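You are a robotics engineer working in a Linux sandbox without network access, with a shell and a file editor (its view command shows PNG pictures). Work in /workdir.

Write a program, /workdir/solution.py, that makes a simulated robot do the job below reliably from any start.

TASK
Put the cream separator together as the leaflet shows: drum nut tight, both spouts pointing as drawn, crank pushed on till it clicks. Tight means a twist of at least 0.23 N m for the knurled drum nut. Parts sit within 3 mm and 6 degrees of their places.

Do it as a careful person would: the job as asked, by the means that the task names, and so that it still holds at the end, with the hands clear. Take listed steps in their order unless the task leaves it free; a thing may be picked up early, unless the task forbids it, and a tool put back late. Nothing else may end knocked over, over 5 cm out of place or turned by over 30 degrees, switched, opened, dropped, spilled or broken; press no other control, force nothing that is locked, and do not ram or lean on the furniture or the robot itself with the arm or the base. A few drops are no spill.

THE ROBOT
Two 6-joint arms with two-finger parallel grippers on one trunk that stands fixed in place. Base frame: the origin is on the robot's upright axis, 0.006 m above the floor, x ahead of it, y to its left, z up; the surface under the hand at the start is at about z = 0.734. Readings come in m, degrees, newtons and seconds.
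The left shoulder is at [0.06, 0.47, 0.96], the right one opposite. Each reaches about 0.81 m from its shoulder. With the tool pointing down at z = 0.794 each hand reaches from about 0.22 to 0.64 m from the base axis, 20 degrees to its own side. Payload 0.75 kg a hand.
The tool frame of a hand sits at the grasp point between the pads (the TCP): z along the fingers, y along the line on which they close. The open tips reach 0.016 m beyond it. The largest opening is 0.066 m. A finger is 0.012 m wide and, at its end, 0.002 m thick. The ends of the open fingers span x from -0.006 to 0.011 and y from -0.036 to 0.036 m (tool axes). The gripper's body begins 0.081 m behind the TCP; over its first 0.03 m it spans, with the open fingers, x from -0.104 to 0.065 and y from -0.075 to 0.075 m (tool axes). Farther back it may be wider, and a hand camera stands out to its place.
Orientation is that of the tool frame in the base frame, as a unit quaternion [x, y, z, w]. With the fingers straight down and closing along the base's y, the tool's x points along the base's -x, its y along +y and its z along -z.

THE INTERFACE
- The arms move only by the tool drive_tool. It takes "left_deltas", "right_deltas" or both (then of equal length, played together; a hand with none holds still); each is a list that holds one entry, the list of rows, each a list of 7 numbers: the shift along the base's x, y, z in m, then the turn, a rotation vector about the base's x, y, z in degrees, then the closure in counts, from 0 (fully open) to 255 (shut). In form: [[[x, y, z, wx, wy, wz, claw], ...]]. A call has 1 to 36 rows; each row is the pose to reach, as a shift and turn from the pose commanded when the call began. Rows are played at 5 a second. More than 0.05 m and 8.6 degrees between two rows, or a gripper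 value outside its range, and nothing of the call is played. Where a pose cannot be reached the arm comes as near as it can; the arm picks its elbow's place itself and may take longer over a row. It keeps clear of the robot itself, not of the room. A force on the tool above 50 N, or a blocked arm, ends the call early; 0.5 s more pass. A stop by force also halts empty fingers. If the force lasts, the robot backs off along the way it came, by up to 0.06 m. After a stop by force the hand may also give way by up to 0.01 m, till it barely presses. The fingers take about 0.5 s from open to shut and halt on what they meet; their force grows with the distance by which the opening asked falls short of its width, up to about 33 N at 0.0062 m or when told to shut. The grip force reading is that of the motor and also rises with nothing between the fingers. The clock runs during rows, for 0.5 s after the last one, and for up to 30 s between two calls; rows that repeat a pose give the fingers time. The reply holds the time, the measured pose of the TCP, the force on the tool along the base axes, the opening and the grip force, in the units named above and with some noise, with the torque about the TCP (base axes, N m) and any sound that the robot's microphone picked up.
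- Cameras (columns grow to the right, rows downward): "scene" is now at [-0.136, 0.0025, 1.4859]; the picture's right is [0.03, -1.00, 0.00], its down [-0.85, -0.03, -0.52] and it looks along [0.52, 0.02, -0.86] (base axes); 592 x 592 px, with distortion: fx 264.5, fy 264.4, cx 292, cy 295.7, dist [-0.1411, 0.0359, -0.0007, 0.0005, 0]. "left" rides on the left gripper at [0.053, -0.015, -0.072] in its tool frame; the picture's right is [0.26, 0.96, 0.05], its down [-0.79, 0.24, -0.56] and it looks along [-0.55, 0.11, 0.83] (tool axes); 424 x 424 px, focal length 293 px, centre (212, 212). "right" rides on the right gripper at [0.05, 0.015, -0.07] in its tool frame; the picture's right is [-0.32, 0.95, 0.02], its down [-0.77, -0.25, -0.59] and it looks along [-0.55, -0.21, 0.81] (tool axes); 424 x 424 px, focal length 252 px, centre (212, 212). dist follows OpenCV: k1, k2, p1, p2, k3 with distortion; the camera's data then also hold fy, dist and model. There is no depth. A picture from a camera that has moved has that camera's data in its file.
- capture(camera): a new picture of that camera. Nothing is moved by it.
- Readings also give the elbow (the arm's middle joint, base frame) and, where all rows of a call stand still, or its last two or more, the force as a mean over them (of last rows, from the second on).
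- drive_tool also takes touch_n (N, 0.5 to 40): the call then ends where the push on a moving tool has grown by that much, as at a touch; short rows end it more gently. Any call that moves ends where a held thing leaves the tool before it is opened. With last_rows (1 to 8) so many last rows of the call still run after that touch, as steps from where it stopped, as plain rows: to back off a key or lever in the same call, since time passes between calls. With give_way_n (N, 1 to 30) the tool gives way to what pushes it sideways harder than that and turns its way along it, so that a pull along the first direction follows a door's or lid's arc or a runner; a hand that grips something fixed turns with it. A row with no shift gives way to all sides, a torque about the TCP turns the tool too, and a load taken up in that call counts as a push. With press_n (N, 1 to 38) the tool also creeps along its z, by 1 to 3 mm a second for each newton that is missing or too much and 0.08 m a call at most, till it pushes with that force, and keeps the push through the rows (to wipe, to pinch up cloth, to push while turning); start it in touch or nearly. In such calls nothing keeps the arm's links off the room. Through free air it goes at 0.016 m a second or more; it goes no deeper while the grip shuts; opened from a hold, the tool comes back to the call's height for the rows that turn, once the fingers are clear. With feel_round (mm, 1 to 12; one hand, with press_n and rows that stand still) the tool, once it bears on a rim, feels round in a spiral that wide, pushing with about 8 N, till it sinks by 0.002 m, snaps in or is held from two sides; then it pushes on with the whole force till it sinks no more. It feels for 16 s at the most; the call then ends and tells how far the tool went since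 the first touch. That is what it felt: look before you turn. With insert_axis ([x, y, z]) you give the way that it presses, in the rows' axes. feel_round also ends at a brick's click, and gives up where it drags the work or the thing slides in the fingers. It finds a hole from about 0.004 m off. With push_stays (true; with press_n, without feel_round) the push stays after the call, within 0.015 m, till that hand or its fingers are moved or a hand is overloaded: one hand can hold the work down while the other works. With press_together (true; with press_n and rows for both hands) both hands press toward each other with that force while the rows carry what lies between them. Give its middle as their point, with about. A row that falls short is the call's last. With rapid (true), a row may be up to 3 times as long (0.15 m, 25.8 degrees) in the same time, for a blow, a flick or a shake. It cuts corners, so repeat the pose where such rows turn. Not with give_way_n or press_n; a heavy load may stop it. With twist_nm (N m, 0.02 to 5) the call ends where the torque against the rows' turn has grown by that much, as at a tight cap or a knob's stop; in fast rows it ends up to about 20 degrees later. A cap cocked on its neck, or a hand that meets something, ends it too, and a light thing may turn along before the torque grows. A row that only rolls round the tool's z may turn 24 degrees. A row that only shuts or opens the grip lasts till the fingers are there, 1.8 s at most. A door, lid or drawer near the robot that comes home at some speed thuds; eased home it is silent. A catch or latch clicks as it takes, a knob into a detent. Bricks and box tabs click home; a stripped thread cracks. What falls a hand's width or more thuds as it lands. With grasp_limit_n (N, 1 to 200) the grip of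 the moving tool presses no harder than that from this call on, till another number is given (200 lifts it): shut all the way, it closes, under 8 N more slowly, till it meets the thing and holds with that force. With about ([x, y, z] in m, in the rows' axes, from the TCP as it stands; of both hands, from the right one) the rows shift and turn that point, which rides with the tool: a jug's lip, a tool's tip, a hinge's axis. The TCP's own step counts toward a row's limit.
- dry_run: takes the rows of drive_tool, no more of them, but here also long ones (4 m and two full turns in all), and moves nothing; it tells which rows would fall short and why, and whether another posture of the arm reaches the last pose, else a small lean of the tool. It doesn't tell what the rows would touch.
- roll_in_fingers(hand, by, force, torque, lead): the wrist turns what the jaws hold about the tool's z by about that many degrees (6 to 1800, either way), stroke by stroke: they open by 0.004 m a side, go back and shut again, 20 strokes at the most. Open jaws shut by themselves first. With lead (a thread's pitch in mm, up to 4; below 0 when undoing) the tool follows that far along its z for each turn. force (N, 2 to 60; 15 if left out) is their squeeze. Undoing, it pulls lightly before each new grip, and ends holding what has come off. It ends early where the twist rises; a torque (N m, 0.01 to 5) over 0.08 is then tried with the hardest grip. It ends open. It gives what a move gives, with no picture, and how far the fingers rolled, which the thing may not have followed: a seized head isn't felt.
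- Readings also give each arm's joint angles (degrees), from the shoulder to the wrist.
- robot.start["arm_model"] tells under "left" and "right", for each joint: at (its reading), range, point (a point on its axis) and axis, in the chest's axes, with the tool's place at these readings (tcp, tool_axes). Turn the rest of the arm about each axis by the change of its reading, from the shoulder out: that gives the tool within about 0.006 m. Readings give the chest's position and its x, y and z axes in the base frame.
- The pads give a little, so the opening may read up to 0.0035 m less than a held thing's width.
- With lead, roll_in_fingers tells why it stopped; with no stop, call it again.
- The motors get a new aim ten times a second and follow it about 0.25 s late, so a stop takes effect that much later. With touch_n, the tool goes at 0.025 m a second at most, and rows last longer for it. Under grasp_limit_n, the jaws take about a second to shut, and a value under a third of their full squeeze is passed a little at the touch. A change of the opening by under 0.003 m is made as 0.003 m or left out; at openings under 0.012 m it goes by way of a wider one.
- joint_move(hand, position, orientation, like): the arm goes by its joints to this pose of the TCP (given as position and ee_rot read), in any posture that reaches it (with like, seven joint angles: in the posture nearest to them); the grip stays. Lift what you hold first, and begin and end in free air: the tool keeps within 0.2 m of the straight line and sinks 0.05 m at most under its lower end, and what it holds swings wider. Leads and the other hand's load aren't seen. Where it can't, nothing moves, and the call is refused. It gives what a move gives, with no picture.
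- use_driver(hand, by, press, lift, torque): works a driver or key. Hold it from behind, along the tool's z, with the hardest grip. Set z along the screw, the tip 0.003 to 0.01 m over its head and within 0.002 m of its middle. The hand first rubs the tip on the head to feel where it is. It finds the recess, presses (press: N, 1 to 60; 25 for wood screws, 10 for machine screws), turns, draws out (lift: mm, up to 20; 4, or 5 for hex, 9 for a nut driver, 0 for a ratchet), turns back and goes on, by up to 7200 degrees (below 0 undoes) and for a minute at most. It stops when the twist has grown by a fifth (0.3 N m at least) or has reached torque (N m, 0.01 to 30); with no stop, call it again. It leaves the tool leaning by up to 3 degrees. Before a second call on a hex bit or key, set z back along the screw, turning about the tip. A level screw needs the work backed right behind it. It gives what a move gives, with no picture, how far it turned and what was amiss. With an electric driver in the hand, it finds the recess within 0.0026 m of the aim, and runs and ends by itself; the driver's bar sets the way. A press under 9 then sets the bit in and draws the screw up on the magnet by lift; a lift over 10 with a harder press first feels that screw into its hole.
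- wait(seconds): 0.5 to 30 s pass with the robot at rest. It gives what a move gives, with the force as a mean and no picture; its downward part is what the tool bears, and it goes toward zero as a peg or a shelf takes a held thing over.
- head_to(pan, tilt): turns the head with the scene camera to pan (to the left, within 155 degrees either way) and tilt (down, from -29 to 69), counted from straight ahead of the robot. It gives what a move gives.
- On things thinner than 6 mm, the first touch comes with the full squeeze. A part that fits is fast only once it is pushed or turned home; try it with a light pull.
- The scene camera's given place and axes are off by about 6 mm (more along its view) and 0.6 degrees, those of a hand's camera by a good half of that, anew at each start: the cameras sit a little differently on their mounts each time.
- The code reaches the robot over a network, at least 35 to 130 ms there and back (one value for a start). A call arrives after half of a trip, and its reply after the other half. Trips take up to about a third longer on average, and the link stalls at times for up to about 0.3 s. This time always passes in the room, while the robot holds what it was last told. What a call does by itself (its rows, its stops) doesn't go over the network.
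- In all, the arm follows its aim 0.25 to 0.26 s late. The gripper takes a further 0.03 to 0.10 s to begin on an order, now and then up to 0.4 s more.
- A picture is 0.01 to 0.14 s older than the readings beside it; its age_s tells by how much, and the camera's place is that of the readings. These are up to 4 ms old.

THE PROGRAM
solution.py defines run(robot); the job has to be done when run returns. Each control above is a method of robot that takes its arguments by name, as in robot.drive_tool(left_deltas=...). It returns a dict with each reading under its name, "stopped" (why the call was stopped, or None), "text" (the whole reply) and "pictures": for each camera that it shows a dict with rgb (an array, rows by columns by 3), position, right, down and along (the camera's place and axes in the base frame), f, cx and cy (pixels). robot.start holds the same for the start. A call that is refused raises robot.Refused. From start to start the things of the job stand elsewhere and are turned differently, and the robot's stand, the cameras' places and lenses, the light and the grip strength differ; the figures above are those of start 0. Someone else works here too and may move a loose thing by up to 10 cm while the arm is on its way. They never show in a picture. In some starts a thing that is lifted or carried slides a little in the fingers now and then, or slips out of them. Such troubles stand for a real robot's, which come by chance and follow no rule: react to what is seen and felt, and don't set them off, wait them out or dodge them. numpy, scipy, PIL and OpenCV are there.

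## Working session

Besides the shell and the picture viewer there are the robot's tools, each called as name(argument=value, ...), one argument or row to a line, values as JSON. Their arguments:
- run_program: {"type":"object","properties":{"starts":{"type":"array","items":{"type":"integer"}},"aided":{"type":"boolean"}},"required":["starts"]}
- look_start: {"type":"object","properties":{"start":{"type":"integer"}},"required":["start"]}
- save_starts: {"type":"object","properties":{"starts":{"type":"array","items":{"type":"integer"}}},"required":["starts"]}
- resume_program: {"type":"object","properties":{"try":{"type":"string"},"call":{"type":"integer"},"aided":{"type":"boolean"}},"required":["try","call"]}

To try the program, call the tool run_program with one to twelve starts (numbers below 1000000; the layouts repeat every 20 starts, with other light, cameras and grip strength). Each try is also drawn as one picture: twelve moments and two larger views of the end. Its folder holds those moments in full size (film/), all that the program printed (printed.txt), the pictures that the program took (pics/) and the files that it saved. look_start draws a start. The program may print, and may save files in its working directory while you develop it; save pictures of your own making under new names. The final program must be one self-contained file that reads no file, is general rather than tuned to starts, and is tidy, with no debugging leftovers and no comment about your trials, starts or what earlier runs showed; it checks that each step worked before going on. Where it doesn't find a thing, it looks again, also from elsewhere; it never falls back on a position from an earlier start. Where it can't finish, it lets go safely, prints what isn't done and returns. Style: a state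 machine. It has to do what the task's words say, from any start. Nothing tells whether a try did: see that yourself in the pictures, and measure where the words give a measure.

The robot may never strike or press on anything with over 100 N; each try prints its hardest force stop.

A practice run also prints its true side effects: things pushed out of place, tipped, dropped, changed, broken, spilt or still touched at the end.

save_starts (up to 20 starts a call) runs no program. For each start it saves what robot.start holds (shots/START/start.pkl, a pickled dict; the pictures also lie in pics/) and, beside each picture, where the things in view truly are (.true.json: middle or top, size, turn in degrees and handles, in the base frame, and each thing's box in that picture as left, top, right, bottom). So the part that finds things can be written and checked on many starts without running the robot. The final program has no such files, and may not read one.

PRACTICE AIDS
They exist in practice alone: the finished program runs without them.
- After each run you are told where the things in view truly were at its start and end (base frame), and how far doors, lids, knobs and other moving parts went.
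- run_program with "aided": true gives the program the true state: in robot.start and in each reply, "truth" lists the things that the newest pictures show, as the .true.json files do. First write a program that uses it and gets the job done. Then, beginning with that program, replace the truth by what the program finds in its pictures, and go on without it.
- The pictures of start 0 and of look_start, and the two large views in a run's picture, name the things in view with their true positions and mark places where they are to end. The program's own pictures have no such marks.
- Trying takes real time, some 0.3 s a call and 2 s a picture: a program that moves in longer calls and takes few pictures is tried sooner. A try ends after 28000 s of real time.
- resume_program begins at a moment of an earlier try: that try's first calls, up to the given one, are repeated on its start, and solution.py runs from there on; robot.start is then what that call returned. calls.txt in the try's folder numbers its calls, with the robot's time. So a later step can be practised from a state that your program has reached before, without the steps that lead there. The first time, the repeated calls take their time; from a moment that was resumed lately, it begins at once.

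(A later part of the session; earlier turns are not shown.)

run_program(
  starts=[300,301,302,303,305,306,308,309,317,318],
)

```text
start 300: the program ran to its end; ended at 1694 s after 944 calls; force stops 0; side effects: none; picture: runs/056_start300/film.png
truly, at the start (base frame, m): rubber sealing ring middle [0.438, -0.088, 0.748], turned -91.0 degrees; disc carrier middle [0.36, 0.128, 0.77], turned 91.0 degrees; cone disc middle [0.387, 0.512, 0.77], turned -84.0 degrees; cone disc middle [0.37, 0.42, 0.77], turned 137.0 degrees; cone disc middle [0.352, 0.329, 0.77], turned 3.0 degrees; cone disc middle [0.335, 0.237, 0.77], turned 117.0 degrees; cone disc middle [0.479, 0.495, 0.77], turned -18.0 degrees; cone disc middle [0.461, 0.403, 0.77], turned 150.0 degrees; cone disc middle [0.444, 0.311, 0.77], turned 107.0 degrees; cone disc middle [0.427, 0.22, 0.77], turned -35.0 degrees; brass top disc middle [0.638, 0.542, 0.75], turned 89.0 degrees; drum cover middle [0.323, -0.02, 0.776], turned 165.0 degrees; white milk spout middle [0.612, -0.186, 0.772], turned -84.0 degrees; yellow cream spout middle [0.689, 0.12, 0.764], turned -102.0 degrees; float chamber middle [0.656, 0.329, 0.757], turned 38.0 degrees; red float middle [0.605, -0.039, 0.748], turned -45.0 degrees
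truly, at the end (base frame, m): white milk spout middle [0.516, 0.093, 0.898], turned 173.0 degrees; yellow cream spout middle [0.465, 0.053, 0.958], turned -96.0 degrees; float chamber middle [0.509, 0.049, 1.004], turned 42.0 degrees; milk tank middle [0.51, 0.048, 1.068], turned -52.0 degrees; white tap plug middle [0.51, 0.047, 1.086], turned -71.0 degrees; crank handle middle [0.47, -0.072, 0.803], turned 174.0 degrees; drying board middle [0.407, 0.366, 0.759], turned -101.0 degrees
forced [-1.7  2.1  0. ]
tighten: the fingers are held back
The separator is put together.
wall 2239 cpu 141 calls 944

start 301: the program ran to its end; ended at 1683 s after 946 calls; force stops 0; side effects: none; picture: runs/056_start301/film.png
truly, at the start (base frame, m): rubber sealing ring middle [0.455, -0.168, 0.763], turned -86.0 degrees; disc carrier middle [0.351, 0.022, 0.784], turned -1.0 degrees; cone disc middle [0.266, 0.483, 0.784], turned 70.0 degrees; cone disc middle [0.272, 0.393, 0.784], turned -45.0 degrees; cone disc middle [0.278, 0.302, 0.784], turned 138.0 degrees; cone disc middle [0.284, 0.212, 0.784], turned -77.0 degrees; cone disc middle [0.356, 0.489, 0.784], turned 146.0 degrees; cone disc middle [0.362, 0.399, 0.784], turned 120.0 degrees; cone disc middle [0.368, 0.309, 0.784], turned 93.0 degrees; cone disc middle [0.374, 0.218, 0.784], turned 135.0 degrees; brass top disc middle [0.324, 0.623, 0.765], turned 34.0 degrees; drum cover middle [0.386, -0.444, 0.79], turned 81.0 degrees; white milk spout middle [0.561, 0.238, 0.786], turned 89.0 degrees; yellow cream spout middle [0.653, -0.112, 0.778], turned 81.0 degrees; float chamber middle [0.531, 0.41, 0.771], turned -101.0 degrees; red float middle [0.339, -0.201, 0.762],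 turned -40.0 degrees
truly, at the end (base frame, m): white milk spout middle [0.498, 0.096, 0.908], turned -177.0 degrees; yellow cream spout middle [0.456, 0.05, 0.966], turned -86.0 degrees; float chamber middle [0.499, 0.053, 1.01], turned -70.0 degrees; milk tank middle [0.498, 0.053, 1.073], turned 84.0 degrees; white tap plug middle [0.5, 0.053, 1.091], turned -171.0 degrees; crank handle middle [0.483, -0.067, 0.816], turned -176.0 degrees; drying board middle [0.319, 0.351, 0.774], turned -86.0 degrees
forced [-2.4  1.2  0. ]
lift: stopped in row 8 (right hand): the held thing left the tool; the commanded pose is now the measured one
The separator is put together.
wall 2186 cpu 125 calls 946

start 302: the program ran to its end; ended at 1809 s after 993 calls; force stops 0; side effects: none; picture: runs/056_start302/film.png
truly, at the start (base frame, m): rubber sealing ring middle [0.466, -0.163, 0.747], turned -102.0 degrees; disc carrier middle [0.457, -0.073, 0.766], turned 19.0 degrees; cone disc middle [0.409, 0.501, 0.766], turned -82.0 degrees; cone disc middle [0.389, 0.418, 0.766], turned 1.0 degrees; cone disc middle [0.369, 0.334, 0.766], turned -5.0 degrees; cone disc middle [0.349, 0.25, 0.766], turned 169.0 degrees; cone disc middle [0.493, 0.481, 0.766], turned -66.0 degrees; cone disc middle [0.473, 0.397, 0.766], turned 82.0 degrees; cone disc middle [0.452, 0.314, 0.766], turned -9.0 degrees; cone disc middle [0.432, 0.23, 0.766], turned 124.0 degrees; brass top disc middle [0.575, 0.586, 0.748], turned -106.0 degrees; drum cover middle [0.294, -0.14, 0.771], turned -50.0 degrees; white milk spout middle [0.636, -0.115, 0.767], turned -86.0 degrees; yellow cream spout middle [0.59, 0.223, 0.761], turned -154.0 degrees; float chamber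 middle [0.681, 0.404, 0.754], turned -138.0 degrees; red float middle [0.304, -0.007, 0.745], turned 68.0 degrees
truly, at the end (base frame, m): white milk spout middle [0.526, 0.094, 0.884], turned 166.0 degrees; yellow cream spout middle [0.476, 0.064, 0.939], turned -104.0 degrees; float chamber middle [0.516, 0.053, 0.982], turned 160.0 degrees; milk tank middle [0.517, 0.052, 1.041], turned 133.0 degrees; white tap plug middle [0.517, 0.053, 1.058], turned -86.0 degrees; crank handle middle [0.459, -0.049, 0.804], turned 167.0 degrees; drying board middle [0.421, 0.366, 0.756], turned -104.0 degrees
forced [2.7 0.2 0. ]
The separator is put together.
wall 2351 cpu 119 calls 993

start 303: the program ran to its end; ended at 1743 s after 976 calls; force stops 0; side effects: none; picture: runs/056_start303/film.png
truly, at the start (base frame, m): rubber sealing ring middle [0.329, -0.338, 0.758], turned -106.0 degrees; disc carrier middle [0.367, -0.007, 0.778], turned -61.0 degrees; cone disc middle [0.312, 0.482, 0.778], turned 3.0 degrees; cone disc middle [0.317, 0.393, 0.778], turned -75.0 degrees; cone disc middle [0.322, 0.304, 0.778], turned 22.0 degrees; cone disc middle [0.327, 0.215, 0.778], turned 126.0 degrees; cone disc middle [0.401, 0.487, 0.778], turned -139.0 degrees; cone disc middle [0.406, 0.398, 0.778], turned -145.0 degrees; cone disc middle [0.411, 0.309, 0.778], turned -116.0 degrees; cone disc middle [0.416, 0.22, 0.778], turned -49.0 degrees; brass top disc middle [0.404, 0.116, 0.759], turned -163.0 degrees; drum cover middle [0.343, -0.106, 0.784], turned -62.0 degrees; white milk spout middle [0.669, -0.142, 0.78], turned 76.0 degrees; yellow cream spout middle [0.674, 0.124, 0.773], turned -88.0 degrees; float chamber middle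 [0.552, 0.319, 0.766], turned -53.0 degrees; red float middle [0.609, 0.442, 0.757], turned 109.0 degrees
truly, at the end (base frame, m): white milk spout middle [0.52, 0.067, 0.9], turned -179.0 degrees; yellow cream spout middle [0.477, 0.023, 0.958], turned -89.0 degrees; float chamber middle [0.52, 0.023, 1.002], turned -25.0 degrees; milk tank middle [0.521, 0.023, 1.063], turned 127.0 degrees; white tap plug middle [0.52, 0.023, 1.08], turned -106.0 degrees; crank handle middle [0.497, -0.094, 0.81], turned -178.0 degrees; ring rest middle [0.333, -0.342, 0.75], turned -97.0 degrees; drying board middle [0.364, 0.351, 0.768], turned -87.0 degrees
forced [ 0.6 -2.6  0. ]
tighten: the fingers are held back
The separator is put together.
wall 2211 cpu 121 calls 976

start 305: the program ran to its end; ended at 1805 s after 948 calls; force stops 0; side effects: none; picture: runs/056_start305/film.png
truly, at the start (base frame, m): rubber sealing ring middle [0.453, -0.168, 0.753], turned -100.0 degrees; disc carrier middle [0.322, 0.101, 0.77], turned 7.0 degrees; cone disc middle [0.234, 0.454, 0.77], turned -55.0 degrees; cone disc middle [0.256, 0.375, 0.77], turned 20.0 degrees; cone disc middle [0.278, 0.295, 0.77], turned 130.0 degrees; cone disc middle [0.299, 0.216, 0.77], turned 59.0 degrees; cone disc middle [0.314, 0.476, 0.77], turned 16.0 degrees; cone disc middle [0.335, 0.397, 0.77], turned 66.0 degrees; cone disc middle [0.357, 0.317, 0.77], turned -83.0 degrees; cone disc middle [0.379, 0.238, 0.77], turned -179.0 degrees; brass top disc middle [0.295, 0.572, 0.753], turned 173.0 degrees; drum cover middle [0.366, 0.011, 0.776], turned -97.0 degrees; white milk spout middle [0.622, 0.122, 0.772], turned 31.0 degrees; yellow cream spout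 middle [0.609, -0.09, 0.765], turned 113.0 degrees; float chamber middle [0.506, 0.403, 0.759], turned -20.0 degrees; red float middle [0.434, -0.026, 0.751], turned 64.0 degrees
truly, at the end (base frame, m): white milk spout middle [0.454, 0.123, 0.883], turned -175.0 degrees; yellow cream spout middle [0.417, 0.079, 0.937], turned -85.0 degrees; float chamber middle [0.458, 0.082, 0.977], turned -41.0 degrees; milk tank middle [0.457, 0.083, 1.034], turned 22.0 degrees; white tap plug middle [0.458, 0.083, 1.05], turned 150.0 degrees; crank handle middle [0.446, -0.027, 0.8], turned -173.0 degrees; drying board middle [0.307, 0.345, 0.761], turned -75.0 degrees
forced [-0.   2.7  0. ]
The separator is put together.
wall 2413 cpu 130 calls 948

start 306: the program ran to its end; ended at 221 s after 90 calls; force stops 0; side effects: none; picture: runs/056_start306/film.png
truly, at the start (base frame, m): rubber sealing ring middle [0.391, -0.095, 0.761], turned -82.0 degrees; disc carrier middle [0.333, 0.331, 0.779], turned -20.0 degrees; cone disc middle [0.242, 0.669, 0.779], turned 132.0 degrees; cone disc middle [0.241, 0.584, 0.779], turned -117.0 degrees; cone disc middle [0.24, 0.498, 0.779], turned -80.0 degrees; cone disc middle [0.239, 0.412, 0.779], turned 119.0 degrees; cone disc middle [0.328, 0.668, 0.779], turned 124.0 degrees; cone disc middle [0.327, 0.583, 0.779], turned -40.0 degrees; cone disc middle [0.326, 0.497, 0.779], turned 18.0 degrees; cone disc middle [0.325, 0.411, 0.779], turned -50.0 degrees; brass top disc middle [0.299, 0.826, 0.76], turned 175.0 degrees; drum cover middle [0.266, 0.236, 0.784], turned -174.0 degrees; white milk spout middle [0.622, 0.327, 0.78], turned -164.0 degrees; yellow cream spout middle [0.629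, 0.056, 0.773], turned 68.0 degrees; float chamber middle [0.53, 0.515, 0.767], turned -82.0 degrees; red float middle [0.338, 0.176, 0.758], turned -11.0 degrees
truly, at the end (base frame, m): rubber sealing ring middle [0.391, -0.095, 0.761], turned -82.0 degrees; disc carrier middle [0.333, 0.331, 0.779], turned -20.0 degrees; cone disc middle [0.242, 0.669, 0.779], turned 132.0 degrees; cone disc middle [0.241, 0.584, 0.779], turned -117.0 degrees; cone disc middle [0.24, 0.498, 0.779], turned -80.0 degrees; cone disc middle [0.239, 0.412, 0.779], turned 119.0 degrees; cone disc middle [0.328, 0.668, 0.779], turned 124.0 degrees; cone disc middle [0.327, 0.583, 0.779], turned -40.0 degrees; cone disc middle [0.326, 0.497, 0.779], turned 18.0 degrees; cone disc middle [0.325, 0.411, 0.779], turned -50.0 degrees; brass top disc middle [0.299, 0.826, 0.76], turned 175.0 degrees; drum cover middle [0.266, 0.236, 0.784], turned -174.0 degrees; white milk spout middle [0.622, 0.327, 0.78], turned -164.0 degrees; yellow cream spout middle [0.629, 0.056, 0.773], turned 68.0 degrees; float chamber middle [0.53, 0.515, 0.767], turned -82.0 degrees; red float middle [0.338, 0.176, 0.758], turned -11.0 degrees
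Giving up: too many tries to read the leaflet.
Not done: 1 x ring, 1 x carrier, 8 x disc, 1 x top disc, 1 x cover, 1 x nut, 1 x milk spout, 1 x cream spout, 1 x chamber, 1 x float, 1 x tank, 1 x plug, 1 x crank
wall 442 cpu 67 calls 90

start 308: the program ran to its end; ended at 1761 s after 955 calls; force stops 0; side effects: none; picture: runs/056_start308/film.png
truly, at the start (base frame, m): rubber sealing ring middle [0.434, -0.209, 0.75], turned -97.0 degrees; disc carrier middle [0.325, 0.095, 0.77], turned 140.0 degrees; cone disc middle [0.397, 0.469, 0.77], turned 125.0 degrees; cone disc middle [0.382, 0.378, 0.77], turned -108.0 degrees; cone disc middle [0.368, 0.288, 0.77], turned -44.0 degrees; cone disc middle [0.353, 0.197, 0.77], turned 129.0 degrees; cone disc middle [0.487, 0.454, 0.77], turned -49.0 degrees; cone disc middle [0.473, 0.364, 0.77], turned 140.0 degrees; cone disc middle [0.458, 0.273, 0.77], turned -163.0 degrees; cone disc middle [0.444, 0.183, 0.77], turned 110.0 degrees; brass top disc middle [0.697, 0.603, 0.751], turned -161.0 degrees; drum cover middle [0.377, -0.041, 0.776], turned 137.0 degrees; white milk spout middle [0.609, -0.19, 0.772], turned 79.0 degrees; yellow cream spout middle [0.622, 0.241, 0.764], turned 66.0 degrees; float chamber middle [0.613, 0.465, 0.757], turned -12.0 degrees; red float middle [0.415, 0.077, 0.748], turned 145.0 degrees
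truly, at the end (base frame, m): white milk spout middle [0.514, 0.079, 0.896], turned 175.0 degrees; yellow cream spout middle [0.466, 0.041, 0.955], turned -96.0 degrees; float chamber middle [0.509, 0.036, 1.0], turned -8.0 degrees; milk tank middle [0.509, 0.036, 1.064], turned 140.0 degrees; white tap plug middle [0.51, 0.036, 1.081], turned 151.0 degrees; crank handle middle [0.478, -0.082, 0.798], turned 174.0 degrees
forced [-1.7  2.1  0. ]
The separator is put together.
wall 2337 cpu 138 calls 955

start 309: the program ran to its end; ended at 1801 s after 956 calls; force stops 0; side effects: none; picture: runs/056_start309/film.png
truly, at the start (base frame, m): rubber sealing ring middle [0.521, -0.074, 0.748], turned 103.0 degrees; disc carrier middle [0.307, 0.09, 0.765], turned -60.0 degrees; cone disc middle [0.295, 0.522, 0.765], turned -47.0 degrees; cone disc middle [0.305, 0.439, 0.765], turned 84.0 degrees; cone disc middle [0.315, 0.357, 0.765], turned 81.0 degrees; cone disc middle [0.326, 0.275, 0.765], turned -20.0 degrees; cone disc middle [0.377, 0.532, 0.765], turned 72.0 degrees; cone disc middle [0.387, 0.45, 0.765], turned 149.0 degrees; cone disc middle [0.398, 0.367, 0.765], turned 25.0 degrees; cone disc middle [0.408, 0.285, 0.765], turned 63.0 degrees; brass top disc middle [0.4, 0.182, 0.748], turned 31.0 degrees; drum cover middle [0.331, -0.17, 0.77], turned 13.0 degrees; white milk spout middle [0.581, 0.249, 0.767], turned -161.0 degrees; yellow cream spout middle [0.669, -0.018, 0.76], turned 113.0 degrees; float chamber middle [0.531, 0.5, 0.754], turned -80.0 degrees; red float middle [0.484, 0.605, 0.745], turned 98.0 degrees
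truly, at the end (base frame, m): white milk spout middle [0.507, 0.128, 0.879], turned 179.0 degrees; yellow cream spout middle [0.465, 0.089, 0.933], turned -90.0 degrees; float chamber middle [0.505, 0.089, 0.973], turned -92.0 degrees; milk tank middle [0.504, 0.089, 1.031], turned -27.0 degrees; white tap plug middle [0.505, 0.09, 1.046], turned -178.0 degrees; crank handle middle [0.484, -0.02, 0.794], turned -179.0 degrees; drying board middle [0.352, 0.403, 0.756], turned -83.0 degrees
forced [1.1 2.5 0. ]
The separator is put together.
wall 2348 cpu 119 calls 956

start 317: the program ran to its end; ended at 1854 s after 983 calls; force stops 1, the hardest at 50 N; side effects: none; picture: runs/056_start317/film.png
truly, at the start (base frame, m): rubber sealing ring middle [0.47, -0.257, 0.749], turned 48.0 degrees; disc carrier middle [0.353, 0.026, 0.769], turned -73.0 degrees; cone disc middle [0.416, 0.411, 0.768], turned -162.0 degrees; cone disc middle [0.401, 0.324, 0.768], turned 44.0 degrees; cone disc middle [0.386, 0.237, 0.768], turned 129.0 degrees; cone disc middle [0.37, 0.15, 0.768], turned -35.0 degrees; cone disc middle [0.503, 0.396, 0.768], turned 81.0 degrees; cone disc middle [0.488, 0.309, 0.768], turned -112.0 degrees; cone disc middle [0.473, 0.222, 0.768], turned -39.0 degrees; cone disc middle [0.457, 0.135, 0.768], turned -47.0 degrees; brass top disc middle [0.703, 0.473, 0.75], turned -57.0 degrees; drum cover middle [0.342, -0.158, 0.774], turned -118.0 degrees; white milk spout middle [0.691, -0.265, 0.77], turned 89.0 degrees; yellow cream spout middle [0.662, 0.114, 0.763], turned -113.0 degrees; float chamber middle [0.699, 0.311, 0.756], turned 101.0 degrees; red float middle [0.373, -0.077, 0.747], turned -61.0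 degrees
truly, at the end (base frame, m): white milk spout middle [0.565, -0.018, 0.889], turned 172.0 degrees; yellow cream spout middle [0.515, -0.055, 0.947], turned -96.0 degrees; float chamber middle [0.558, -0.061, 0.99], turned 45.0 degrees; milk tank middle [0.557, -0.061, 1.051], turned 101.0 degrees; white tap plug middle [0.556, -0.061, 1.068], turned 39.0 degrees; crank handle middle [0.509, -0.172, 0.814], turned 173.0 degrees
forced [1.7 2.1 0. ]
engage: stopped in row 2 (right hand): the force on the tool passed its limit at 50 N (the readings are from after the stop); the commanded pose is now the measured one
The separator is put together.
wall 2412 cpu 117 calls 983

start 318: the program ran to its end; ended at 1843 s after 1025 calls; force stops 0; side effects: none; picture: runs/056_start318/film.png
truly, at the start (base frame, m): rubber sealing ring middle [0.442, -0.123, 0.746], turned -76.0 degrees; disc carrier middle [0.282, 0.15, 0.764], turned -94.0 degrees; cone disc middle [0.357, 0.528, 0.763], turned -54.0 degrees; cone disc middle [0.355, 0.447, 0.763], turned 63.0 degrees; cone disc middle [0.354, 0.365, 0.763], turned 120.0 degrees; cone disc middle [0.352, 0.283, 0.763], turned 87.0 degrees; cone disc middle [0.439, 0.527, 0.763], turned 151.0 degrees; cone disc middle [0.437, 0.445, 0.763], turned 50.0 degrees; cone disc middle [0.435, 0.363, 0.763], turned 122.0 degrees; cone disc middle [0.434, 0.282, 0.763], turned 119.0 degrees; brass top disc middle [0.411, 0.671, 0.746], turned 132.0 degrees; drum cover middle [0.383, -0.013, 0.769], turned 96.0 degrees; white milk spout middle [0.611, -0.119, 0.765], turned 73.0 degrees; yellow cream spout middle [0.639, 0.059, 0.759], turned -63.0 degrees; float chamber middle [0.571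, 0.404, 0.752], turned -135.0 degrees; red float middle [0.363, 0.119, 0.744], turned -110.0 degrees
truly, at the end (base frame, m): white milk spout middle [0.484, 0.125, 0.875], turned 179.0 degrees; yellow cream spout middle [0.443, 0.086, 0.928], turned -89.0 degrees; float chamber middle [0.482, 0.087, 0.968], turned -136.0 degrees; milk tank middle [0.483, 0.087, 1.025], turned 92.0 degrees; white tap plug middle [0.484, 0.086, 1.04], turned 6.0 degrees; crank handle middle [0.467, -0.021, 0.787], turned 180.0 degrees; drying board middle [0.395, 0.405, 0.754], turned -91.0 degrees
forced [-2.5  1.   0. ]
tighten: stopped in row 12 (left hand): the held thing left the tool; the commanded pose is now the measured one
The separator is put together.
wall 2397 cpu 130 calls 1025
```

```bash
cd /workdir && cp -r src old/src56 && tail -40 runs/056_start306/out.txt && ls runs/056_start306 runs/056_start306/pics | head -60
```

```text
[0] SURVEY 0 ring  cpu 0
   find tank 75 23 [0.587, -0.203]
   find milk spout 73 37 13 [0.635, 0.285]
   find cream spout 85 0 0 [0.592, 0.072]
   find chamber 72 37 0 [0.535, 0.516]
   find ring 57 6 5 [0.39, -0.097]
   find float 76 2 2 [0.337, 0.175]
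   find carrier 80 2 2 [0.332, 0.33]
   find disc 76 69 66 62 56 56 55 48 19 13 [0.324, 0.41]
   find top disc 42 38 38 [0.237, 0.581]
   find cover 75 19 19 [0.264, 0.236]
   find nut 79 25 25 [0.501, 0.127]
   find plug 15 15 14 [0.309, 0.657]
   find crank 76 28 15 [0.432, 0.031]
   find stand 64 33 33 [0.306, 0.012]
   find disc 54 47 19 16 13 11 -8 [0.238, 0.411]
   find top disc 39 33 22 [0.297, 0.827]
   find plug 31 19 19 [0.306, 0.012]
   find top disc 39 9 7 [0.297, 0.827]
   find plug 31 24 19 [0.306, 0.012]
[58] READ_LEAFLET 0 ring  cpu 62
   [60] drawing {'merit': np.float32(0.4853723), 'radius': 36, 'stubs': [[67.29, 0.57], [271.13, 0.06], [111.6, 0.45]]}
   [64] drawing {'merit': np.float32(0.5409842), 'radius': 35, 'stubs': [[83.88, 0.44], [271.2, 0.06], [103.37, 0.4]]}
   [66] drawing {'merit': np.float32(0.5427977), 'radius': 47, 'stubs': [[213.13, 0.07], [318.79, 0.01], [279.89, 0.07]]}
[68] READ_LEAFLET 0 ring  cpu 64
   [70] drawing {'merit': np.float32(0.47114253), 'radius': 32, 'stubs': [[67.01, 0.48], [269.39, 0.06], [119.48, 0.35]]}
   [74] drawing {'merit': np.float32(0.51249146), 'radius': 26, 'stubs': [[200.74, 0.36], [182.81, 0.2], [135.29, 0.35]]}
   [76] drawing {'merit': np.float32(0.5540137), 'radius': 47, 'stubs': [[221.08, 0.08], [38.82, 0.01], [264.97, 0.07]]}
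[78] READ_LEAFLET 0 ring  cpu 65
   [80] drawing {'merit': np.float32(0.47683293), 'radius': 32, 'stubs': [[61.32, 0.54], [271.49, 0.06], [114.45, 0.43]]}
   [84] drawing {'merit': np.float32(0.5032586), 'radius': 26, 'stubs': [[134.04, 0.37], [190.14, 0.26], [60.74, 0.2]]}
   [86] drawing {'merit': np.float32(0.53004944), 'radius': 47, 'stubs': [[283.84, 0.06], [-0.13, 0.01], [243.8, 0.05]]}
[88] READ_LEAFLET 0 ring  cpu 67
Giving up: too many tries to read the leaflet.
[88] GIVE_UP 0 ring  cpu 67
[88] FINISH 0 ring  cpu 67
[90] REPORT 0 ring  cpu 67
Not done: 1 x ring, 1 x carrier, 8 x disc, 1 x top disc, 1 x cover, 1 x nut, 1 x milk spout, 1 x cream spout, 1 x chamber, 1 x float, 1 x tank, 1 x plug, 1 x crank
wall 442 cpu 67 calls 90
runs/056_start306:
calls.txt
film
film.png
log.pkl
out.txt
pics
printed.txt
solution.py

runs/056_start306/pics:
000_left.json
000_left.png
000_right.json
000_right.png
000_scene.json
000_scene.png
004_scene.json
004_scene.png
006_left.json
006_left.png
009_left.json
009_left.png
011_left.json
011_left.png
014_left.json
014_left.png
016_left.json
016_left.png
019_left.json
019_left.png
021_left.json
021_left.png
024_left.json
024_left.png
027_left.json
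027_left.png
030_left.json
030_left.png
032_left.json
032_left.png
035_left.json
035_left.png
037_left.json
037_left.png
042_right.json
042_right.png
044_right.json
044_right.png
047_right.json
047_right.png
049_right.json
049_right.png
052_right.json
052_right.png
054_right.json
054_right.png
056_right.json
056_right.png
059_right.json
```

```bash
cd /workdir && wc -l src/*.py && cat src/d_view.py
```

```text
   107 src/a_head.py
   313 src/b_arm.py
   237 src/c_shapes.py
   249 src/d_view.py
   366 src/e_world.py
   392 src/f_plan.py
   647 src/h_job.py
  2311 total


# ---------------------------------------------------------------- pictures

class View:
    """A picture of a hand camera, with the means to match outlines against it."""

    def __init__(self, arm, picture):
        self.arm, self.opening = arm, arm.opening
        self.rgb, self.focal = picture["rgb"], picture["f"]
        self.centre = np.array([picture["cx"], picture["cy"]]) - 0.5
        self.size = np.array(self.rgb.shape[1::-1])
        self.q = arm.inverse(camera_pose(picture) @ arm.mount.inv())
        self.nudge, self.anchor, self.doubt = np.zeros(6), np.zeros(6), ROUGH_CAMERA
        self.locate()
        self.tones = cv2.GaussianBlur(np.sqrt(self.rgb.astype(np.float32) / 255 + 0.02), (0, 0), 0.6)
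        self.free = self.beside_fingers()

    def beside_fingers(self):
        """A mask of the pixels that this hand's fingers do not cover."""
        mask = np.zeros(self.rgb.shape[:2], np.uint8)
        mask[3:-3, 3:-3] = 1
        corners = np.array([[(x, y, z + 1) for x in (x0 - 1, x1 + 1) for y in (y0 - 1.2, y1 + 1.2)]
                            for z, x0, x1, y0, y1 in FINGER]) * MM + Y * self.opening / 2
        for side in (1, -1):
            c = self.arm.eye().local(corners * [1, side, 1])
            pixels = np.round(c[..., :2] / np.maximum(c[..., 2:], 3 * MM) * self.focal + self.centre).astype(np.int32)
            for pair in zip(pixels, pixels[1:]):
                cv2.fillConvexPoly(mask, cv2.convexHull(np.vstack(pair)), 0)
        return mask > 0

    def blank(self, centres, radii):
        """Takes what these spheres cover out of the mask."""
        mask = self.free.astype(np.uint8)
        for pixel, depth, radius in zip(self.project(centres), self.pose.local(centres)[:, 2], radii):
            if depth > radius:
                size = int((radius + 2 * MM) * self.focal / depth) + 1
                cv2.circle(mask, np.round(pixel).astype(int).tolist(), size, 0, -1)
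        self.free = mask > 0

    def locate(self):
        pose = self.arm.tool(self.q) @ self.arm.eye()
        self.pose = pose.turned(spin(self.nudge[3:])).shifted(self.nudge[:3])

    def frozen(self):
        """A copy whose camera stays where it is during fits."""
        view = copy(self)
        view.anchor, view.doubt = self.nudge, doubt(0, 0)
        return view

    def project(self, points):
        c = self.pose.local(points)
        return c[..., :2] / np.maximum(c[..., 2:], 1e-4) * self.focal + self.centre

    def shows(self, pixels):
        """Whether these pixels lie in the picture and beside the fingers."""
        at = np.clip(np.round(pixels), 0, self.size - 1).astype(int)
        return self.free[at[..., 1], at[..., 0]]

    def outline(self, parts, others=(), spacing=4.0):
        """Visible outline samples of the parts: points, pixels, normals in the picture, and which part."""
        eye = self.pose.p
        pieces = [(np.zeros((0, 3)), np.zeros((0, 3)), np.zeros(0, int))]
        for k, part in enumerate(parts):
            c = self.pose.local(part.pose(part.solids[0].centre))
            if (abs(c[:2]) < c[2] * self.size / 2 / self.focal + 0.2).all():
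                points, tangents = part.outline(eye, max(np.linalg.norm(c), 0.08) * spacing / self.focal)
                pieces.append((points, tangents, np.full(len(points), k)))
        points, tangents, owner = (np.concatenate(column) for column in zip(*pieces))
        keep = np.flatnonzero(self.shows(self.project(points)))
        for part in {*parts, *others}:
            keep = keep[~part.hides(points[keep], eye)]
        pixels = self.project(points[keep])
        along = unit(self.project(points[keep] + 1e-4 * tangents[keep]) - pixels)
        return points[keep], pixels, along[:, ::-1] * [1, -1], owner[keep]

    def edges(self, pixels, normals, reach):
        """The way along each normal to the best edge within reach pixels, and that edge's weight."""
        steps = np.arange(-2 * reach - 2, 2 * reach + 3) / 2
        lines = pixels[:, None] + steps[:, None] * normals[:, None]
        aside = (normals[:, ::-1] * [1.5, -1.5])[:, None]
        tones = sum(sample(self.tones, lines + k * aside, cv2.INTER_CUBIC) for k in (-1, 0, 1)) / 3
        slope, steps = np.linalg.norm(tones[:, 2:] - tones[:, :-2], axis=2), steps[2:-2]
        a, b, c = slope[:, :-2], slope[:, 1:-1], slope[:, 2:]
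        merit = np.where((b >= a) & (b > c) & self.shows(lines[:, 2:-2]), b / (b + 0.03), 0)
        merit = merit * np.exp(-0.5 * (steps / (0.6 * reach)) ** 2)
        best = np.arange(len(pixels)), merit.argmax(1)
        a, b, c = a[best], b[best], c[best]
        offset = steps[best[1]] + np.clip(0.25 * (a - c) / np.minimum(a - 2 * b + c, -1e-9), -0.5, 0.5)
        return offset, np.where(merit[best] > 0, np.clip((b - 0.008) / 0.03, 0, 1), 0)

    @cached_property
    def field(self):
        """The direction of the edges at each pixel, as a vector of twice its angle."""
        tones = cv2.GaussianBlur(self.tones, (0, 0), 0.6)
        gx, gy = cv2.Sobel(tones, cv2.CV_32F, 1, 0) / 8, cv2.Sobel(tones, cv2.CV_32F, 0, 1) / 8
        field = np.dstack([(gx * gx - gy * gy).sum(2), 2 * (gx * gy).sum(2)])
        return field * (self.free / (np.linalg.norm(field, axis=2) + 0.012 ** 2))[..., None]

    @lru_cache(16)
    def grain(self, blur):
        return cv2.GaussianBlur(self.field, (0, 0), blur)

    def votes(self, part, places, others):
        """For a round part shifted to each of the places: its outline's agreement, and the share of it in sight."""
        middle = places + part.pose(part.solids[0].centre * part.scale)
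        sight = self.pose.p - middle
        seen = np.flatnonzero((np.linalg.norm(sight, axis=1) < 0.6)
                              & (abs(self.project(middle) - self.centre) < self.size / 2).all(1))
        for other in others:
            seen = seen[~other.hides(middle[seen], self.pose.p)]
        dips = np.round(np.degrees(np.arcsin(unit(sight[seen])[:, 2])) / 10) * 10
        field = np.dstack([self.grain(2.0) * self.free[..., None], self.free]).astype(np.float32)
        result = np.zeros((len(places), 2))
        for dip in np.unique(dips):
            group = seen[dips == dip]
            eye = part.pose.p + 0.45 * turn(Y, -dip) @ X
            points, tangents = part.outline(eye, 4 * MM)
            keep = np.flatnonzero(~part.hides(points, eye))
            keep = keep[np.linspace(0, len(keep) - 1, 40).astype(int)]
            toward = unit(sight[group] * [1, 1, 0])
            basis = self.pose.R.T @ np.stack([toward, np.cross(Z, toward), np.tile(Z, (len(group), 1))], axis=2)
            basis = basis.transpose(1, 0, 2).astype(np.float32)
            c = basis @ (points[keep] - part.pose.p).T.astype(np.float32)
            c += self.pose.local(places[group] + part.pose.p).T[..., None].astype(np.float32)
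            t = basis @ tangents[keep].T.astype(np.float32)
            u, v = c[:2] / np.maximum(c[2], 0.01)
            du, dv = t[0] - u * t[2], t[1] - v * t[2]
            found = sample(field, np.dstack([u * self.focal + float(self.centre[0]),
                                             v * self.focal + float(self.centre[1])]))
            along = (found[..., 0] * (dv * dv - du * du) - found[..., 1] * 2 * du * dv) / (du * du + dv * dv + 1e-9)
            result[group] = np.c_[along.mean(1), found[..., 2].mean(1)]
        return result

    def pull(self, points, normals):
        """How far each sample moves along its normal, in pixels, per metre that its point moves."""
        c = self.pose.local(points)
        return np.c_[normals, -(normals * c[:, :2]).sum(1) / c[:, 2]] * (self.focal / c[:, 2:]) @ self.pose.R.T


def sample(image, pixels, method=cv2.INTER_LINEAR):
    """The image's values at a two-dimensional array of pixel positions."""
    return cv2.remap(image, np.ascontiguousarray(pixels, np.float32), None, method, borderMode=cv2.BORDER_REPLICATE)


def doubled(normals):
    x, y = normals[..., 0], normals[..., 1]
    return np.stack([x * x - y * y, 2 * x * y], axis=-1)


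class Overview:
    """A picture of the head's camera: coarse, but it shows the whole table."""

    def __init__(self, picture):
        self.rgb, self.pose = picture["rgb"].astype(np.float32), camera_pose(picture)
        self.focal = np.array([picture["f"], picture.get("fy", picture["f"])])
        self.centre = np.array([picture["cx"], picture["cy"]])
        self.distortion = picture.get("dist", [0] * 5)

    def colours(self, points):
        c = self.pose.local(points)
        flat = c[..., :2] / c[..., 2:]
        square = (flat ** 2).sum(-1, keepdims=True)
        stretch = 1 + square * (self.distortion[0] + square * self.distortion[1])
        return sample(self.rgb, flat * stretch * self.focal + self.centre)

    def body(self, table):
        """The place of the largest red thing."""
        x, y = np.mgrid[0.25:0.8:0.004, -0.5:0.5:0.004]
        red, green, _ = np.moveaxis(self.colours(np.dstack([x, y, np.full(x.shape, table + 0.05)])), 2, 0)
        redness = cv2.GaussianBlur(np.clip(((red - green) / (red + green + 10) - 0.15) / 0.2, 0, 1), (0, 0), 10)
        return np.array([x.flat[redness.argmax()], y.flat[redness.argmax()]])

    def rectangle(self, corners, maps, places, likeness):
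        """Of the linear maps and places of a rectangle, those with the most likeness just inside its edges
        and the least just outside."""
        ends = np.roll(corners, -1, axis=0)
        edges = np.linspace(corners, ends, 14)[1:-1]
        outward = unit(np.roll(ends - corners, 1, axis=0))
        rings = np.vstack([edges + outward * out * MM for out in (-14, -5, 5, 14)]).reshape(-1, 3)
        signs = np.repeat([1, -1], len(rings) // 2)
        scores = np.array([likeness(self.colours(places[:, None] + rings @ M.T)) @ signs for M in maps])
        k, place = np.unravel_index(scores.argmax(), scores.shape)
        return maps[k], places[place]

    def table(self, body):
        """The pose of the table to whose middle the body is bolted."""
        def hue(colours):
            return np.log(colours + 10) @ np.float32([[1, 0, 0], [-1, -1, 0.25], [0, 1, 0]])

        (near, right, _), (far, left, _) = SHAPES["table"][0].ends
        grid = np.moveaxis(np.mgrid[near:far:30j, right:left:30j, 0:1], 0, -1)[:, :, 0]
        usual = np.median(hue(self.colours(body(grid))), axis=(0, 1))
        R, place = self.rectangle(np.array([(near, right, 0), (far, right, 0), (far, left, 0), (near, left, 0)]),
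                                  [body.R @ turn(Z, yaw) for yaw in np.arange(-8, 8, 0.5)],
                                  body(list(product(*[np.arange(-0.08, 0.08, 0.004)] * 2, [0]))),
                                  lambda colours: -np.minimum(np.linalg.norm(hue(colours) - usual, axis=-1), 0.35))
        return Pose(place, R)

    def leaflet(self, table):
        """The leaflet on the table: a sheet that is brighter than what is round it."""
        (_, right, bottom), (_, left, top) = SHAPES["leaflet"][0].ends
        M, place = self.rectangle(np.array([(0, right, bottom), (0, right, top), (0, left, top), (0, left, bottom)]),
                                  [table.R @ turn(Z, yaw) @ turn(Y, 30) * scale
                                   for yaw, scale in product(range(-10, 11, 2), np.arange(0.88, 1.2, 0.03))],
                                  table(list(product(np.arange(0.05, 0.42, 0.008), np.arange(-0.5, 0.5, 0.008), [0]))),
                                  lambda colours: np.log(colours[..., 0] + 20))
        scale = np.linalg.norm(M[0])
        return Part("leaflet", Pose(place, M / scale), scale)


DRAWING = (0, -131, 41)  # on the leaflet, in mm: the middle of the machine as drawn from above


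def read_drawing(view, leaflet):
    """Each spout's bearing on the body in the leaflet's view from above; None if that is unclear."""
    right, up = np.meshgrid(np.arange(-90, 90, 0.6), np.arange(-90, 90, 0.6))
    points = leaflet.point(np.dstack([0 * up, -right, up]) + DRAWING)
    pixels = view.project(points)
    tones = cv2.GaussianBlur(2 * np.log(sample(view.tones, pixels)), (0, 0), 0.7)
    slope = np.dstack(np.gradient(cv2.GaussianBlur(tones[..., 1], (0, 0), 1.5))[::-1])
    slope *= (view.shows(pixels) / (np.linalg.norm(slope, axis=2) + 0.03))[..., None]
    offsets = np.dstack(np.meshgrid(np.arange(-62, 63.0), np.arange(-62, 63.0)))
    circles = []
    for radius in range(26, 58):
        rim = np.maximum(0, 1 - abs(np.linalg.norm(offsets, axis=2, keepdims=True) - radius))
        kernel = unit(offsets) * rim / (2 * np.pi * radius)
        score = sum(cv2.filter2D(slope[..., k], -1, kernel[..., k]) for k in (0, 1))
        circles.append((score.max(), radius, *np.unravel_index(score.argmax(), score.shape)))
    merit, radius, row, column = max(circles)
    degrees = np.arange(360.0)
    spokes = np.c_[np.cos(np.radians(degrees)), np.sin(np.radians(degrees))]
    band = [column, row] + radius * np.linspace(1.08, 1.24, 6)[:, None, None] * spokes
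    if merit < 0.45 or sample(view.shows(pixels).astype(np.float32), band).min() < 1:
        return None
    shade = sample(tones, band)
    shade = np.median(shade, axis=1, keepdims=True) - shade
    apart = abs(wrap(degrees[:, None] - degrees))
    stubs = []  # of the crank, the yellow spout and the white one
    for signal in (shade[..., 0], shade[..., 2] - shade[..., 0], shade[..., 0]):
        signal = signal * np.all([abs(wrap(degrees - at)) > 12 for at, _ in stubs], axis=0)
        strength = (signal @ (apart < 7) / 13).min(0)  # unlike the caption, a stub reaches right up to the circle
        weight = np.maximum(signal.min(0), 0) * (apart[strength.argmax()] < 11) + 1e-9
        stubs.append((strength.argmax() + wrap(degrees - strength.argmax()) @ weight / weight.sum(), strength.max()))
    note(kind="drawing", merit=merit, radius=radius, stubs=np.round(stubs, 2).tolist())
    (crank, dark), (cream, yellow), (milk, pale) = stubs
    if dark < 0.4 or yellow < 0.12 or pale < 0.08:
        return None
    return wrap(np.array([milk, cream]) - crank - 90)
```

```bash
cd /workdir && ls runs/056_start306/pics | tail -32 | grep png; ./tv.py 3 420 056:306 p0 p59 p61 p63 p65 p67 2>&1 | tail -3; cat tv.py | head -60
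```

```text
071_right.png
076_left.png
078_left.png
081_left.png
083_left.png
086_left.png
088_left.png
090_left.png
093_left.png
095_left.png
098_left.png
100_left.png
102_left.png
105_left.png
107_left.png
109_left.png
    def rgb(s,n): return cv2.imread(s.files[n])[...,::-1].copy()
                                    ~~~~~~~^^^
KeyError: 0
#!/usr/bin/env python
"""tv.py cols size [-z zoom] [-b] run n n ... run n ... : draws the tracks that ended at these calls"""
import sys;sys.path.insert(0,'/workdir/dev')
from rp import *
ims=[];A=sys.argv[3:];zoom=1;every=True
while A:
    a=A.pop(0)
    if a=='-z': zoom=float(A.pop(0))
    elif a=='-b': every=not every
    elif ':' in a: R=Run(a)
    elif a[0]=='p': ims.append(disp(R.rgb(int(a[1:])),int(sys.argv[2]),a,.8,R.calls[int(a[1:])]['args']['camera']!='scene'))
    else:
        e=[e for e in R.of('track') if e['n']<=int(a)][-1];ims+=[tile(R,e,v,int(sys.argv[2]),zoom,every) for v in e['views']]
mont(ims,int(sys.argv[1]))
```

```bash
cd /workdir && sed -n 1,260p src/h_job.py
```

```text
# ---------------------------------------------------------------- the job

STEPS = ["ring", "carrier", *["disc"] * 8, "top disc", "cover", "nut",
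         *SPOUTS, "chamber", "float", "tank", "plug", "crank"]
# The parts that are easy to see are looked for first, and clear matches go before faint ones.
ROUNDS = [(["tank", *SPOUTS, "chamber", "ring", "float"], 0.5),
          *(([*STEPS, "stand"], least) for least in (0.55, 0.4, SURE))]
# Heights over the table in mm: where a part's underside ends up, and where its close fit begins.
SEATS = {"ring": (133.4, 138.4), "carrier": (138.4, 226.3), "disc": (142.8, 189.4), "top disc": (142.8, 189.4),
         "cover": (137.6, 156), "nut": (215.7, 226.3), "milk spout": (119.9, 126), "cream spout": (184.3, 190),
         "chamber": (234.4, 240.5), "float": (238.7, 245), "tank": (270.3, 276.5), "plug": (279.5, 305)}
SHAFT = (0, -74.4, 94.3), 13.6  # where the crank's hub ends up, and the shaft's length
PUSH_FITS = {"plug": 19, "crank": 11}  # over so many mm
DISC_PITCH = 4.45
BOSS = 138.4
THREAD_PITCH = 1.5
TIGHT = 0.23  # N m
TWIST = 0.3  # the same with a margin, which is given up only if the fingers keep slipping


class Unfinished(Exception):
    """The job cannot be finished."""


class Job:
    """The state machine. Each state is a method that returns the next one."""

    def __init__(self, robot):
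        self.robot = robot
        self.arms = [Arm(robot, side) for side in ("left", "right")]
        self.world = World(self.arms)
        self.planner = Planner(self.world)
        self.done, self.tries = 0, Counter()
        self.stalls = 0  # how often the nut has withstood the full twist
        self.part = self.plan = None
        self.parking = self.quitting = False
        self.source = None  # where the part in the hand came from
        self.retreat = None  # where the loaded hand goes first if a move is stopped in a close fit
        self.leaflet, self.bearings, self.dues = None, {}, {}
        self.unchecked = []  # spouts that may have been turned
        self.astray = set()  # spouts that could not be set right

    def run(self, state):
        while state:
            note(kind="state", job=self, state=state.__name__)
            try:
                state = state()
            except (Stopped, self.robot.Refused) as reason:
                print(f"{state.__name__}: {reason}")
                state = self.recover
            except Exception as reason:  # whatever ends the job, the hands are first made safe
                print(f"Giving up: {reason}.")
                state = self.give_up

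    # ---- means

    @property
    def arm(self):
        return self.plan.arm

    @property
    def goal(self):
        return self.plan.goal

    @property
    def height(self):
        """How far the part still is from its goal, along the way in."""
        return (self.part.pose.p - self.goal.pose.p) @ self.goal.out

    def count(self, what, limit):
        """Counts one more try of something in this step."""
        self.tries[what] += 1
        if self.tries[what] > limit:
            raise Unfinished(f"too many tries to {what}")
        return self.tries[what]

    def picture(self, arm):
        view = View(arm, self.robot.capture(camera=arm.side)["pictures"][arm.side])
        other = self.planner.other(arm)
        view.blank(*other.spheres(other.q, other.opening))
        return view

    def travel(self, arm, goal):
        """Moves an arm to a posture by a free way, after the other arm has made room if need be."""
        other = self.planner.other(arm)
        in_the_way = self.planner.apart(arm, *arm.spheres(goal, WIDEST)) < 0.07
        route = None if in_the_way and not other.load else self.planner.route(arm, goal)
        if route is None and not other.load:
            away = self.planner.route(other, other.rest())
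            if away and other.way(other.q, other.rest()) > 0.05:
                other.sweep(away, 0.04)
            route = self.planner.route(arm, goal)
        if route is None:
            raise Stopped("no free way")
        arm.sweep(route, 0.025 if arm.load else 0.04)
        if arm.adrift and self.planner.clearance(arm, goal) > 0.025:
            arm.reset(goal)

    def look(self, arm, part, distance, dip, avoid=()):
        """A list with a picture of the part by this hand's camera, empty if it cannot get one."""
        points = part.surface(part.solids[0].radius / 2)
        q = self.planner.viewpoint(arm, points, distance, dip, [view.pose.p for view in avoid])
        if q is None:
            return []
        if arm.way(arm.q, q) > 0.03:
            self.travel(arm, q)
        if arm.claw:
            arm.fingers(WIDEST)
        return [self.picture(arm)]

    def nearest(self, point):
        return sorted(self.arms, key=lambda arm: np.linalg.norm(arm.shoulder - point))

    def seats(self, step, planner):
        """The goals for this step's part: the crank fits its shaft at any turn, the float may be let go a bit early."""
        world, kind = planner.world, STEPS[step]
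        body, size = world.one("body"), MM * world.scale
        if kind == "crank":
            cranks = [Part(kind, Pose(body.point(SHAFT[0]), body.pose.R @ turn(Y, by)), world.scale)
                      for by in range(0, 360, 6)]
            others = [part for part in world.parts if part.kind not in ("body", "crank")]
            return [Goal(crank.pose, -body.pose.R[:, 1], SHAFT[1] * size + 0.024, SHAFT[1] * size, -np.inf)
                    for crank in cranks if planner.gaps(crank.surface(), 0.012, others).min() > 0]
        height, entry = SEATS[kind]
        height += DISC_PITCH * STEPS[:step].count("disc") if "disc" in kind else 0
        pose = body.pose @ Pose(Z * height * size, turn(Z, self.bearings.get(kind, 0)))
        highest = max(part.surface()[:, 2].max() for part in world.machine())
        top = world.table + entry * size if kind == "plug" else highest
        floors = height + np.arange(9, 30, 4) if kind == "float" else [BOSS + 1.5]
        return [Goal(pose, Z, top + 0.024 - pose.p[2], (entry - height) * size, world.table + floor * size)
                for floor in floors]

    def foresee(self, step):
        """A planner for the room as it will be at this step."""
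        planner = Planner(copy(self.world))
        parts = planner.world.parts = list(self.world.parts)
        for earlier in range(self.done, step):
            loose = [part for part in parts if part.kind == STEPS[earlier] and part.place != "machine"]
            parts.append(Part(STEPS[earlier], self.seats(earlier, planner)[0].pose, self.world.scale))
            parts[-1].place = "machine"
            if loose:
                parts.remove(loose[0])
        return planner

    def due(self, part):
        """The step at which a part is best picked up: its own, unless the growing machine would hem it in."""
        def cost(step):
            return effort(self.foresee(step).berths(part, [resting(part.pose)]))

        own = STEPS.index(part.kind)
        if part not in self.dues:
            late = cost(own)
            early = [(cost(step) + 2.5, step) for step in range(self.done, own)
                     if late > 4 and (STEPS[step] != "disc" or step == self.done)]
            self.dues[part] = min([(late, own), *early], key=lambda option: option[0])[1]
        return self.dues[part]

    def inspect(self, views):
        """Measures how the part lies in the hand, against the machine."""
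        arm, part, world = self.arm, self.part, self.world
        machine = [] if self.parking else world.machine()
        if machine:
            world.fit(views, {}, (6, 4, 3), machine)
        tool = views[0].pose @ arm.eye().inv()
        part.pose = tool @ arm.hold
        guesses = world.scatter(part, views, tool @ Pose(PADS), doubt((4, 1.5, 4), (6, 10, 6)))
        merit = world.track(part, views, doubt(5, 8), guesses, machine)
        arm.hold = arm.tool().inv() @ part.pose
        return merit

    def upright(self, height):
        """The tool's pose that holds the part square to its goal, at this height over it."""
        held, seat = self.part.pose, self.goal.pose
        R = seat.R if self.part.kind in UNROUND else between(held.axis, seat.axis) @ held.R
        pose = Pose(seat.p + self.goal.out * height, R)
        if self.part.kind == "tank" and not self.parking:  # its far edge goes in first: a catch there would not be felt
            towards, share = unit(R @ self.arm.hold.inv().p * [1, 1, 0]), np.clip(height / 0.005, 0, 1)
            pose = pose.turned(turn(np.cross(towards, Z), 4 * share)).shifted(towards * 1.2 * MM * share)
        return self.arm.within_reach(pose @ self.arm.hold.inv(), pose.p)

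    def advance(self, tool):
        """Brings the open fingers round the part."""
        if gape(self.part, self.plan.hold) < WIDEST:
            self.arm.fingers(gape(self.part, self.plan.hold))
        for distance, within in ((30, 4), (18, 1.5), (8, 2), (0, 1)):
            if not self.arm.settle(tool.shifted(self.plan.side * distance * MM), -self.plan.side, within * MM):
                raise Stopped("the fingers are held back")
        if (tool.p - self.arm.tool().p) @ self.plan.side > 2 * MM:
            self.arm.settle(tool, 0 * Z, 1.5 * MM)

    def holding(self):
        width = girth(self.part, self.plan.hold)
        return max(0.8 * MM, width - 4.5 * MM) < self.arm.opening < width + 3 * MM

    def plugged(self):
        """Whether the part is the plug and sticks in the tank, which would be lifted with it."""
        tip = self.world.one("body").local(self.part.pose.p) / MM
        return self.part.kind == "plug" and np.hypot(*tip[:2]) < 12 and SEATS["tank"][0] < tip[2] < SEATS["plug"][1] - 5

    def pinch(self):
        self.arm.fingers(0)
        if not self.holding():
            raise Stopped(f"the fingers have missed the {self.part.kind}")

    def let_go(self, place, pose):
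        """Opens the fingers, notes where the part now is, and draws the hand back."""
        arm = self.arm
        arm.load, self.retreat, self.part.place, self.part.pose = None, None, place, pose
        self.dues.pop(self.part, None)
        if self.part.kind == "plug":  # the barely opened fingers keep it from rolling away
            arm.fingers(girth(self.part, self.plan.hold) + 3 * MM)
            self.robot.wait(seconds=2)
        arm.fingers(gape(self.part, self.plan.hold))
        arm.line(self.planner.escape(arm), 0.008)
        if arm.claw:
            arm.fingers(WIDEST)

    # ---- states

    def survey(self):
        """Finds the machine, calibrates the arms on it, and then finds the table, the leaflet and the parts."""
        pan, tilt = ((0, 48), (-10, 54), (10, 42))[self.count("find the machine", 3) - 1]
        world = self.world = self.planner.world = World(self.arms)
        for arm in self.arms:
            arm.errors = np.zeros_like(arm.errors)
            arm.reset(arm.rest())
        self.robot.head_to(pan=pan, tilt=tilt)
        overview = Overview(self.robot.capture(camera="scene")["pictures"]["scene"])
        centre = np.r_[overview.body(world.table), world.table + 0.1]
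        views = []
        for arm in self.arms:
            for tool in survey_poses(arm, centre):
                arm.sweep([arm.inverse(tool)], 0.045)
                views.append(self.picture(arm))
            arm.sweep([arm.rest()], 0.045)
        if world.find_body(views, centre) < SURE:
            return self.survey
        world.bench = Part("table", overview.table(world.one("body").pose), 1.0)
        self.leaflet = overview.leaflet(world.bench.pose)
        world.room[1:] = [Part("walls", world.bench.pose, 1.0), self.leaflet]
        for view in views:
            view.locate()
        for kinds, least in ROUNDS:
            world.find(world.missing(kinds), views, *world.area(), least, ["plug"] * (least < 0.5))
            world.fit(views, {part: ON_TABLE for part in world.parts}, (6, 4, 3, 2), calibrate=True)
            for view in views:
                view.doubt = STEADY_CAMERA
        world.add_holders(views)
        return self.read_leaflet

    def read_leaflet(self):
        """Reads the spouts' bearings off the drawing, till two pictures agree."""
        self.count("read the leaflet", 3)
        leaflet, views, readings = self.leaflet, [], []
        arm = self.nearest(leaflet.point(DRAWING))[0]
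        for distance, dip in ((0.3, 45), (0.22, 35), (0.25, 55), (0.2, 40), (0.35, 40)):
            mark = Part("float", Pose(leaflet.point(DRAWING - 30 * X)), 1.0)
            for view in self.look(arm, mark, distance, dip, views):
```

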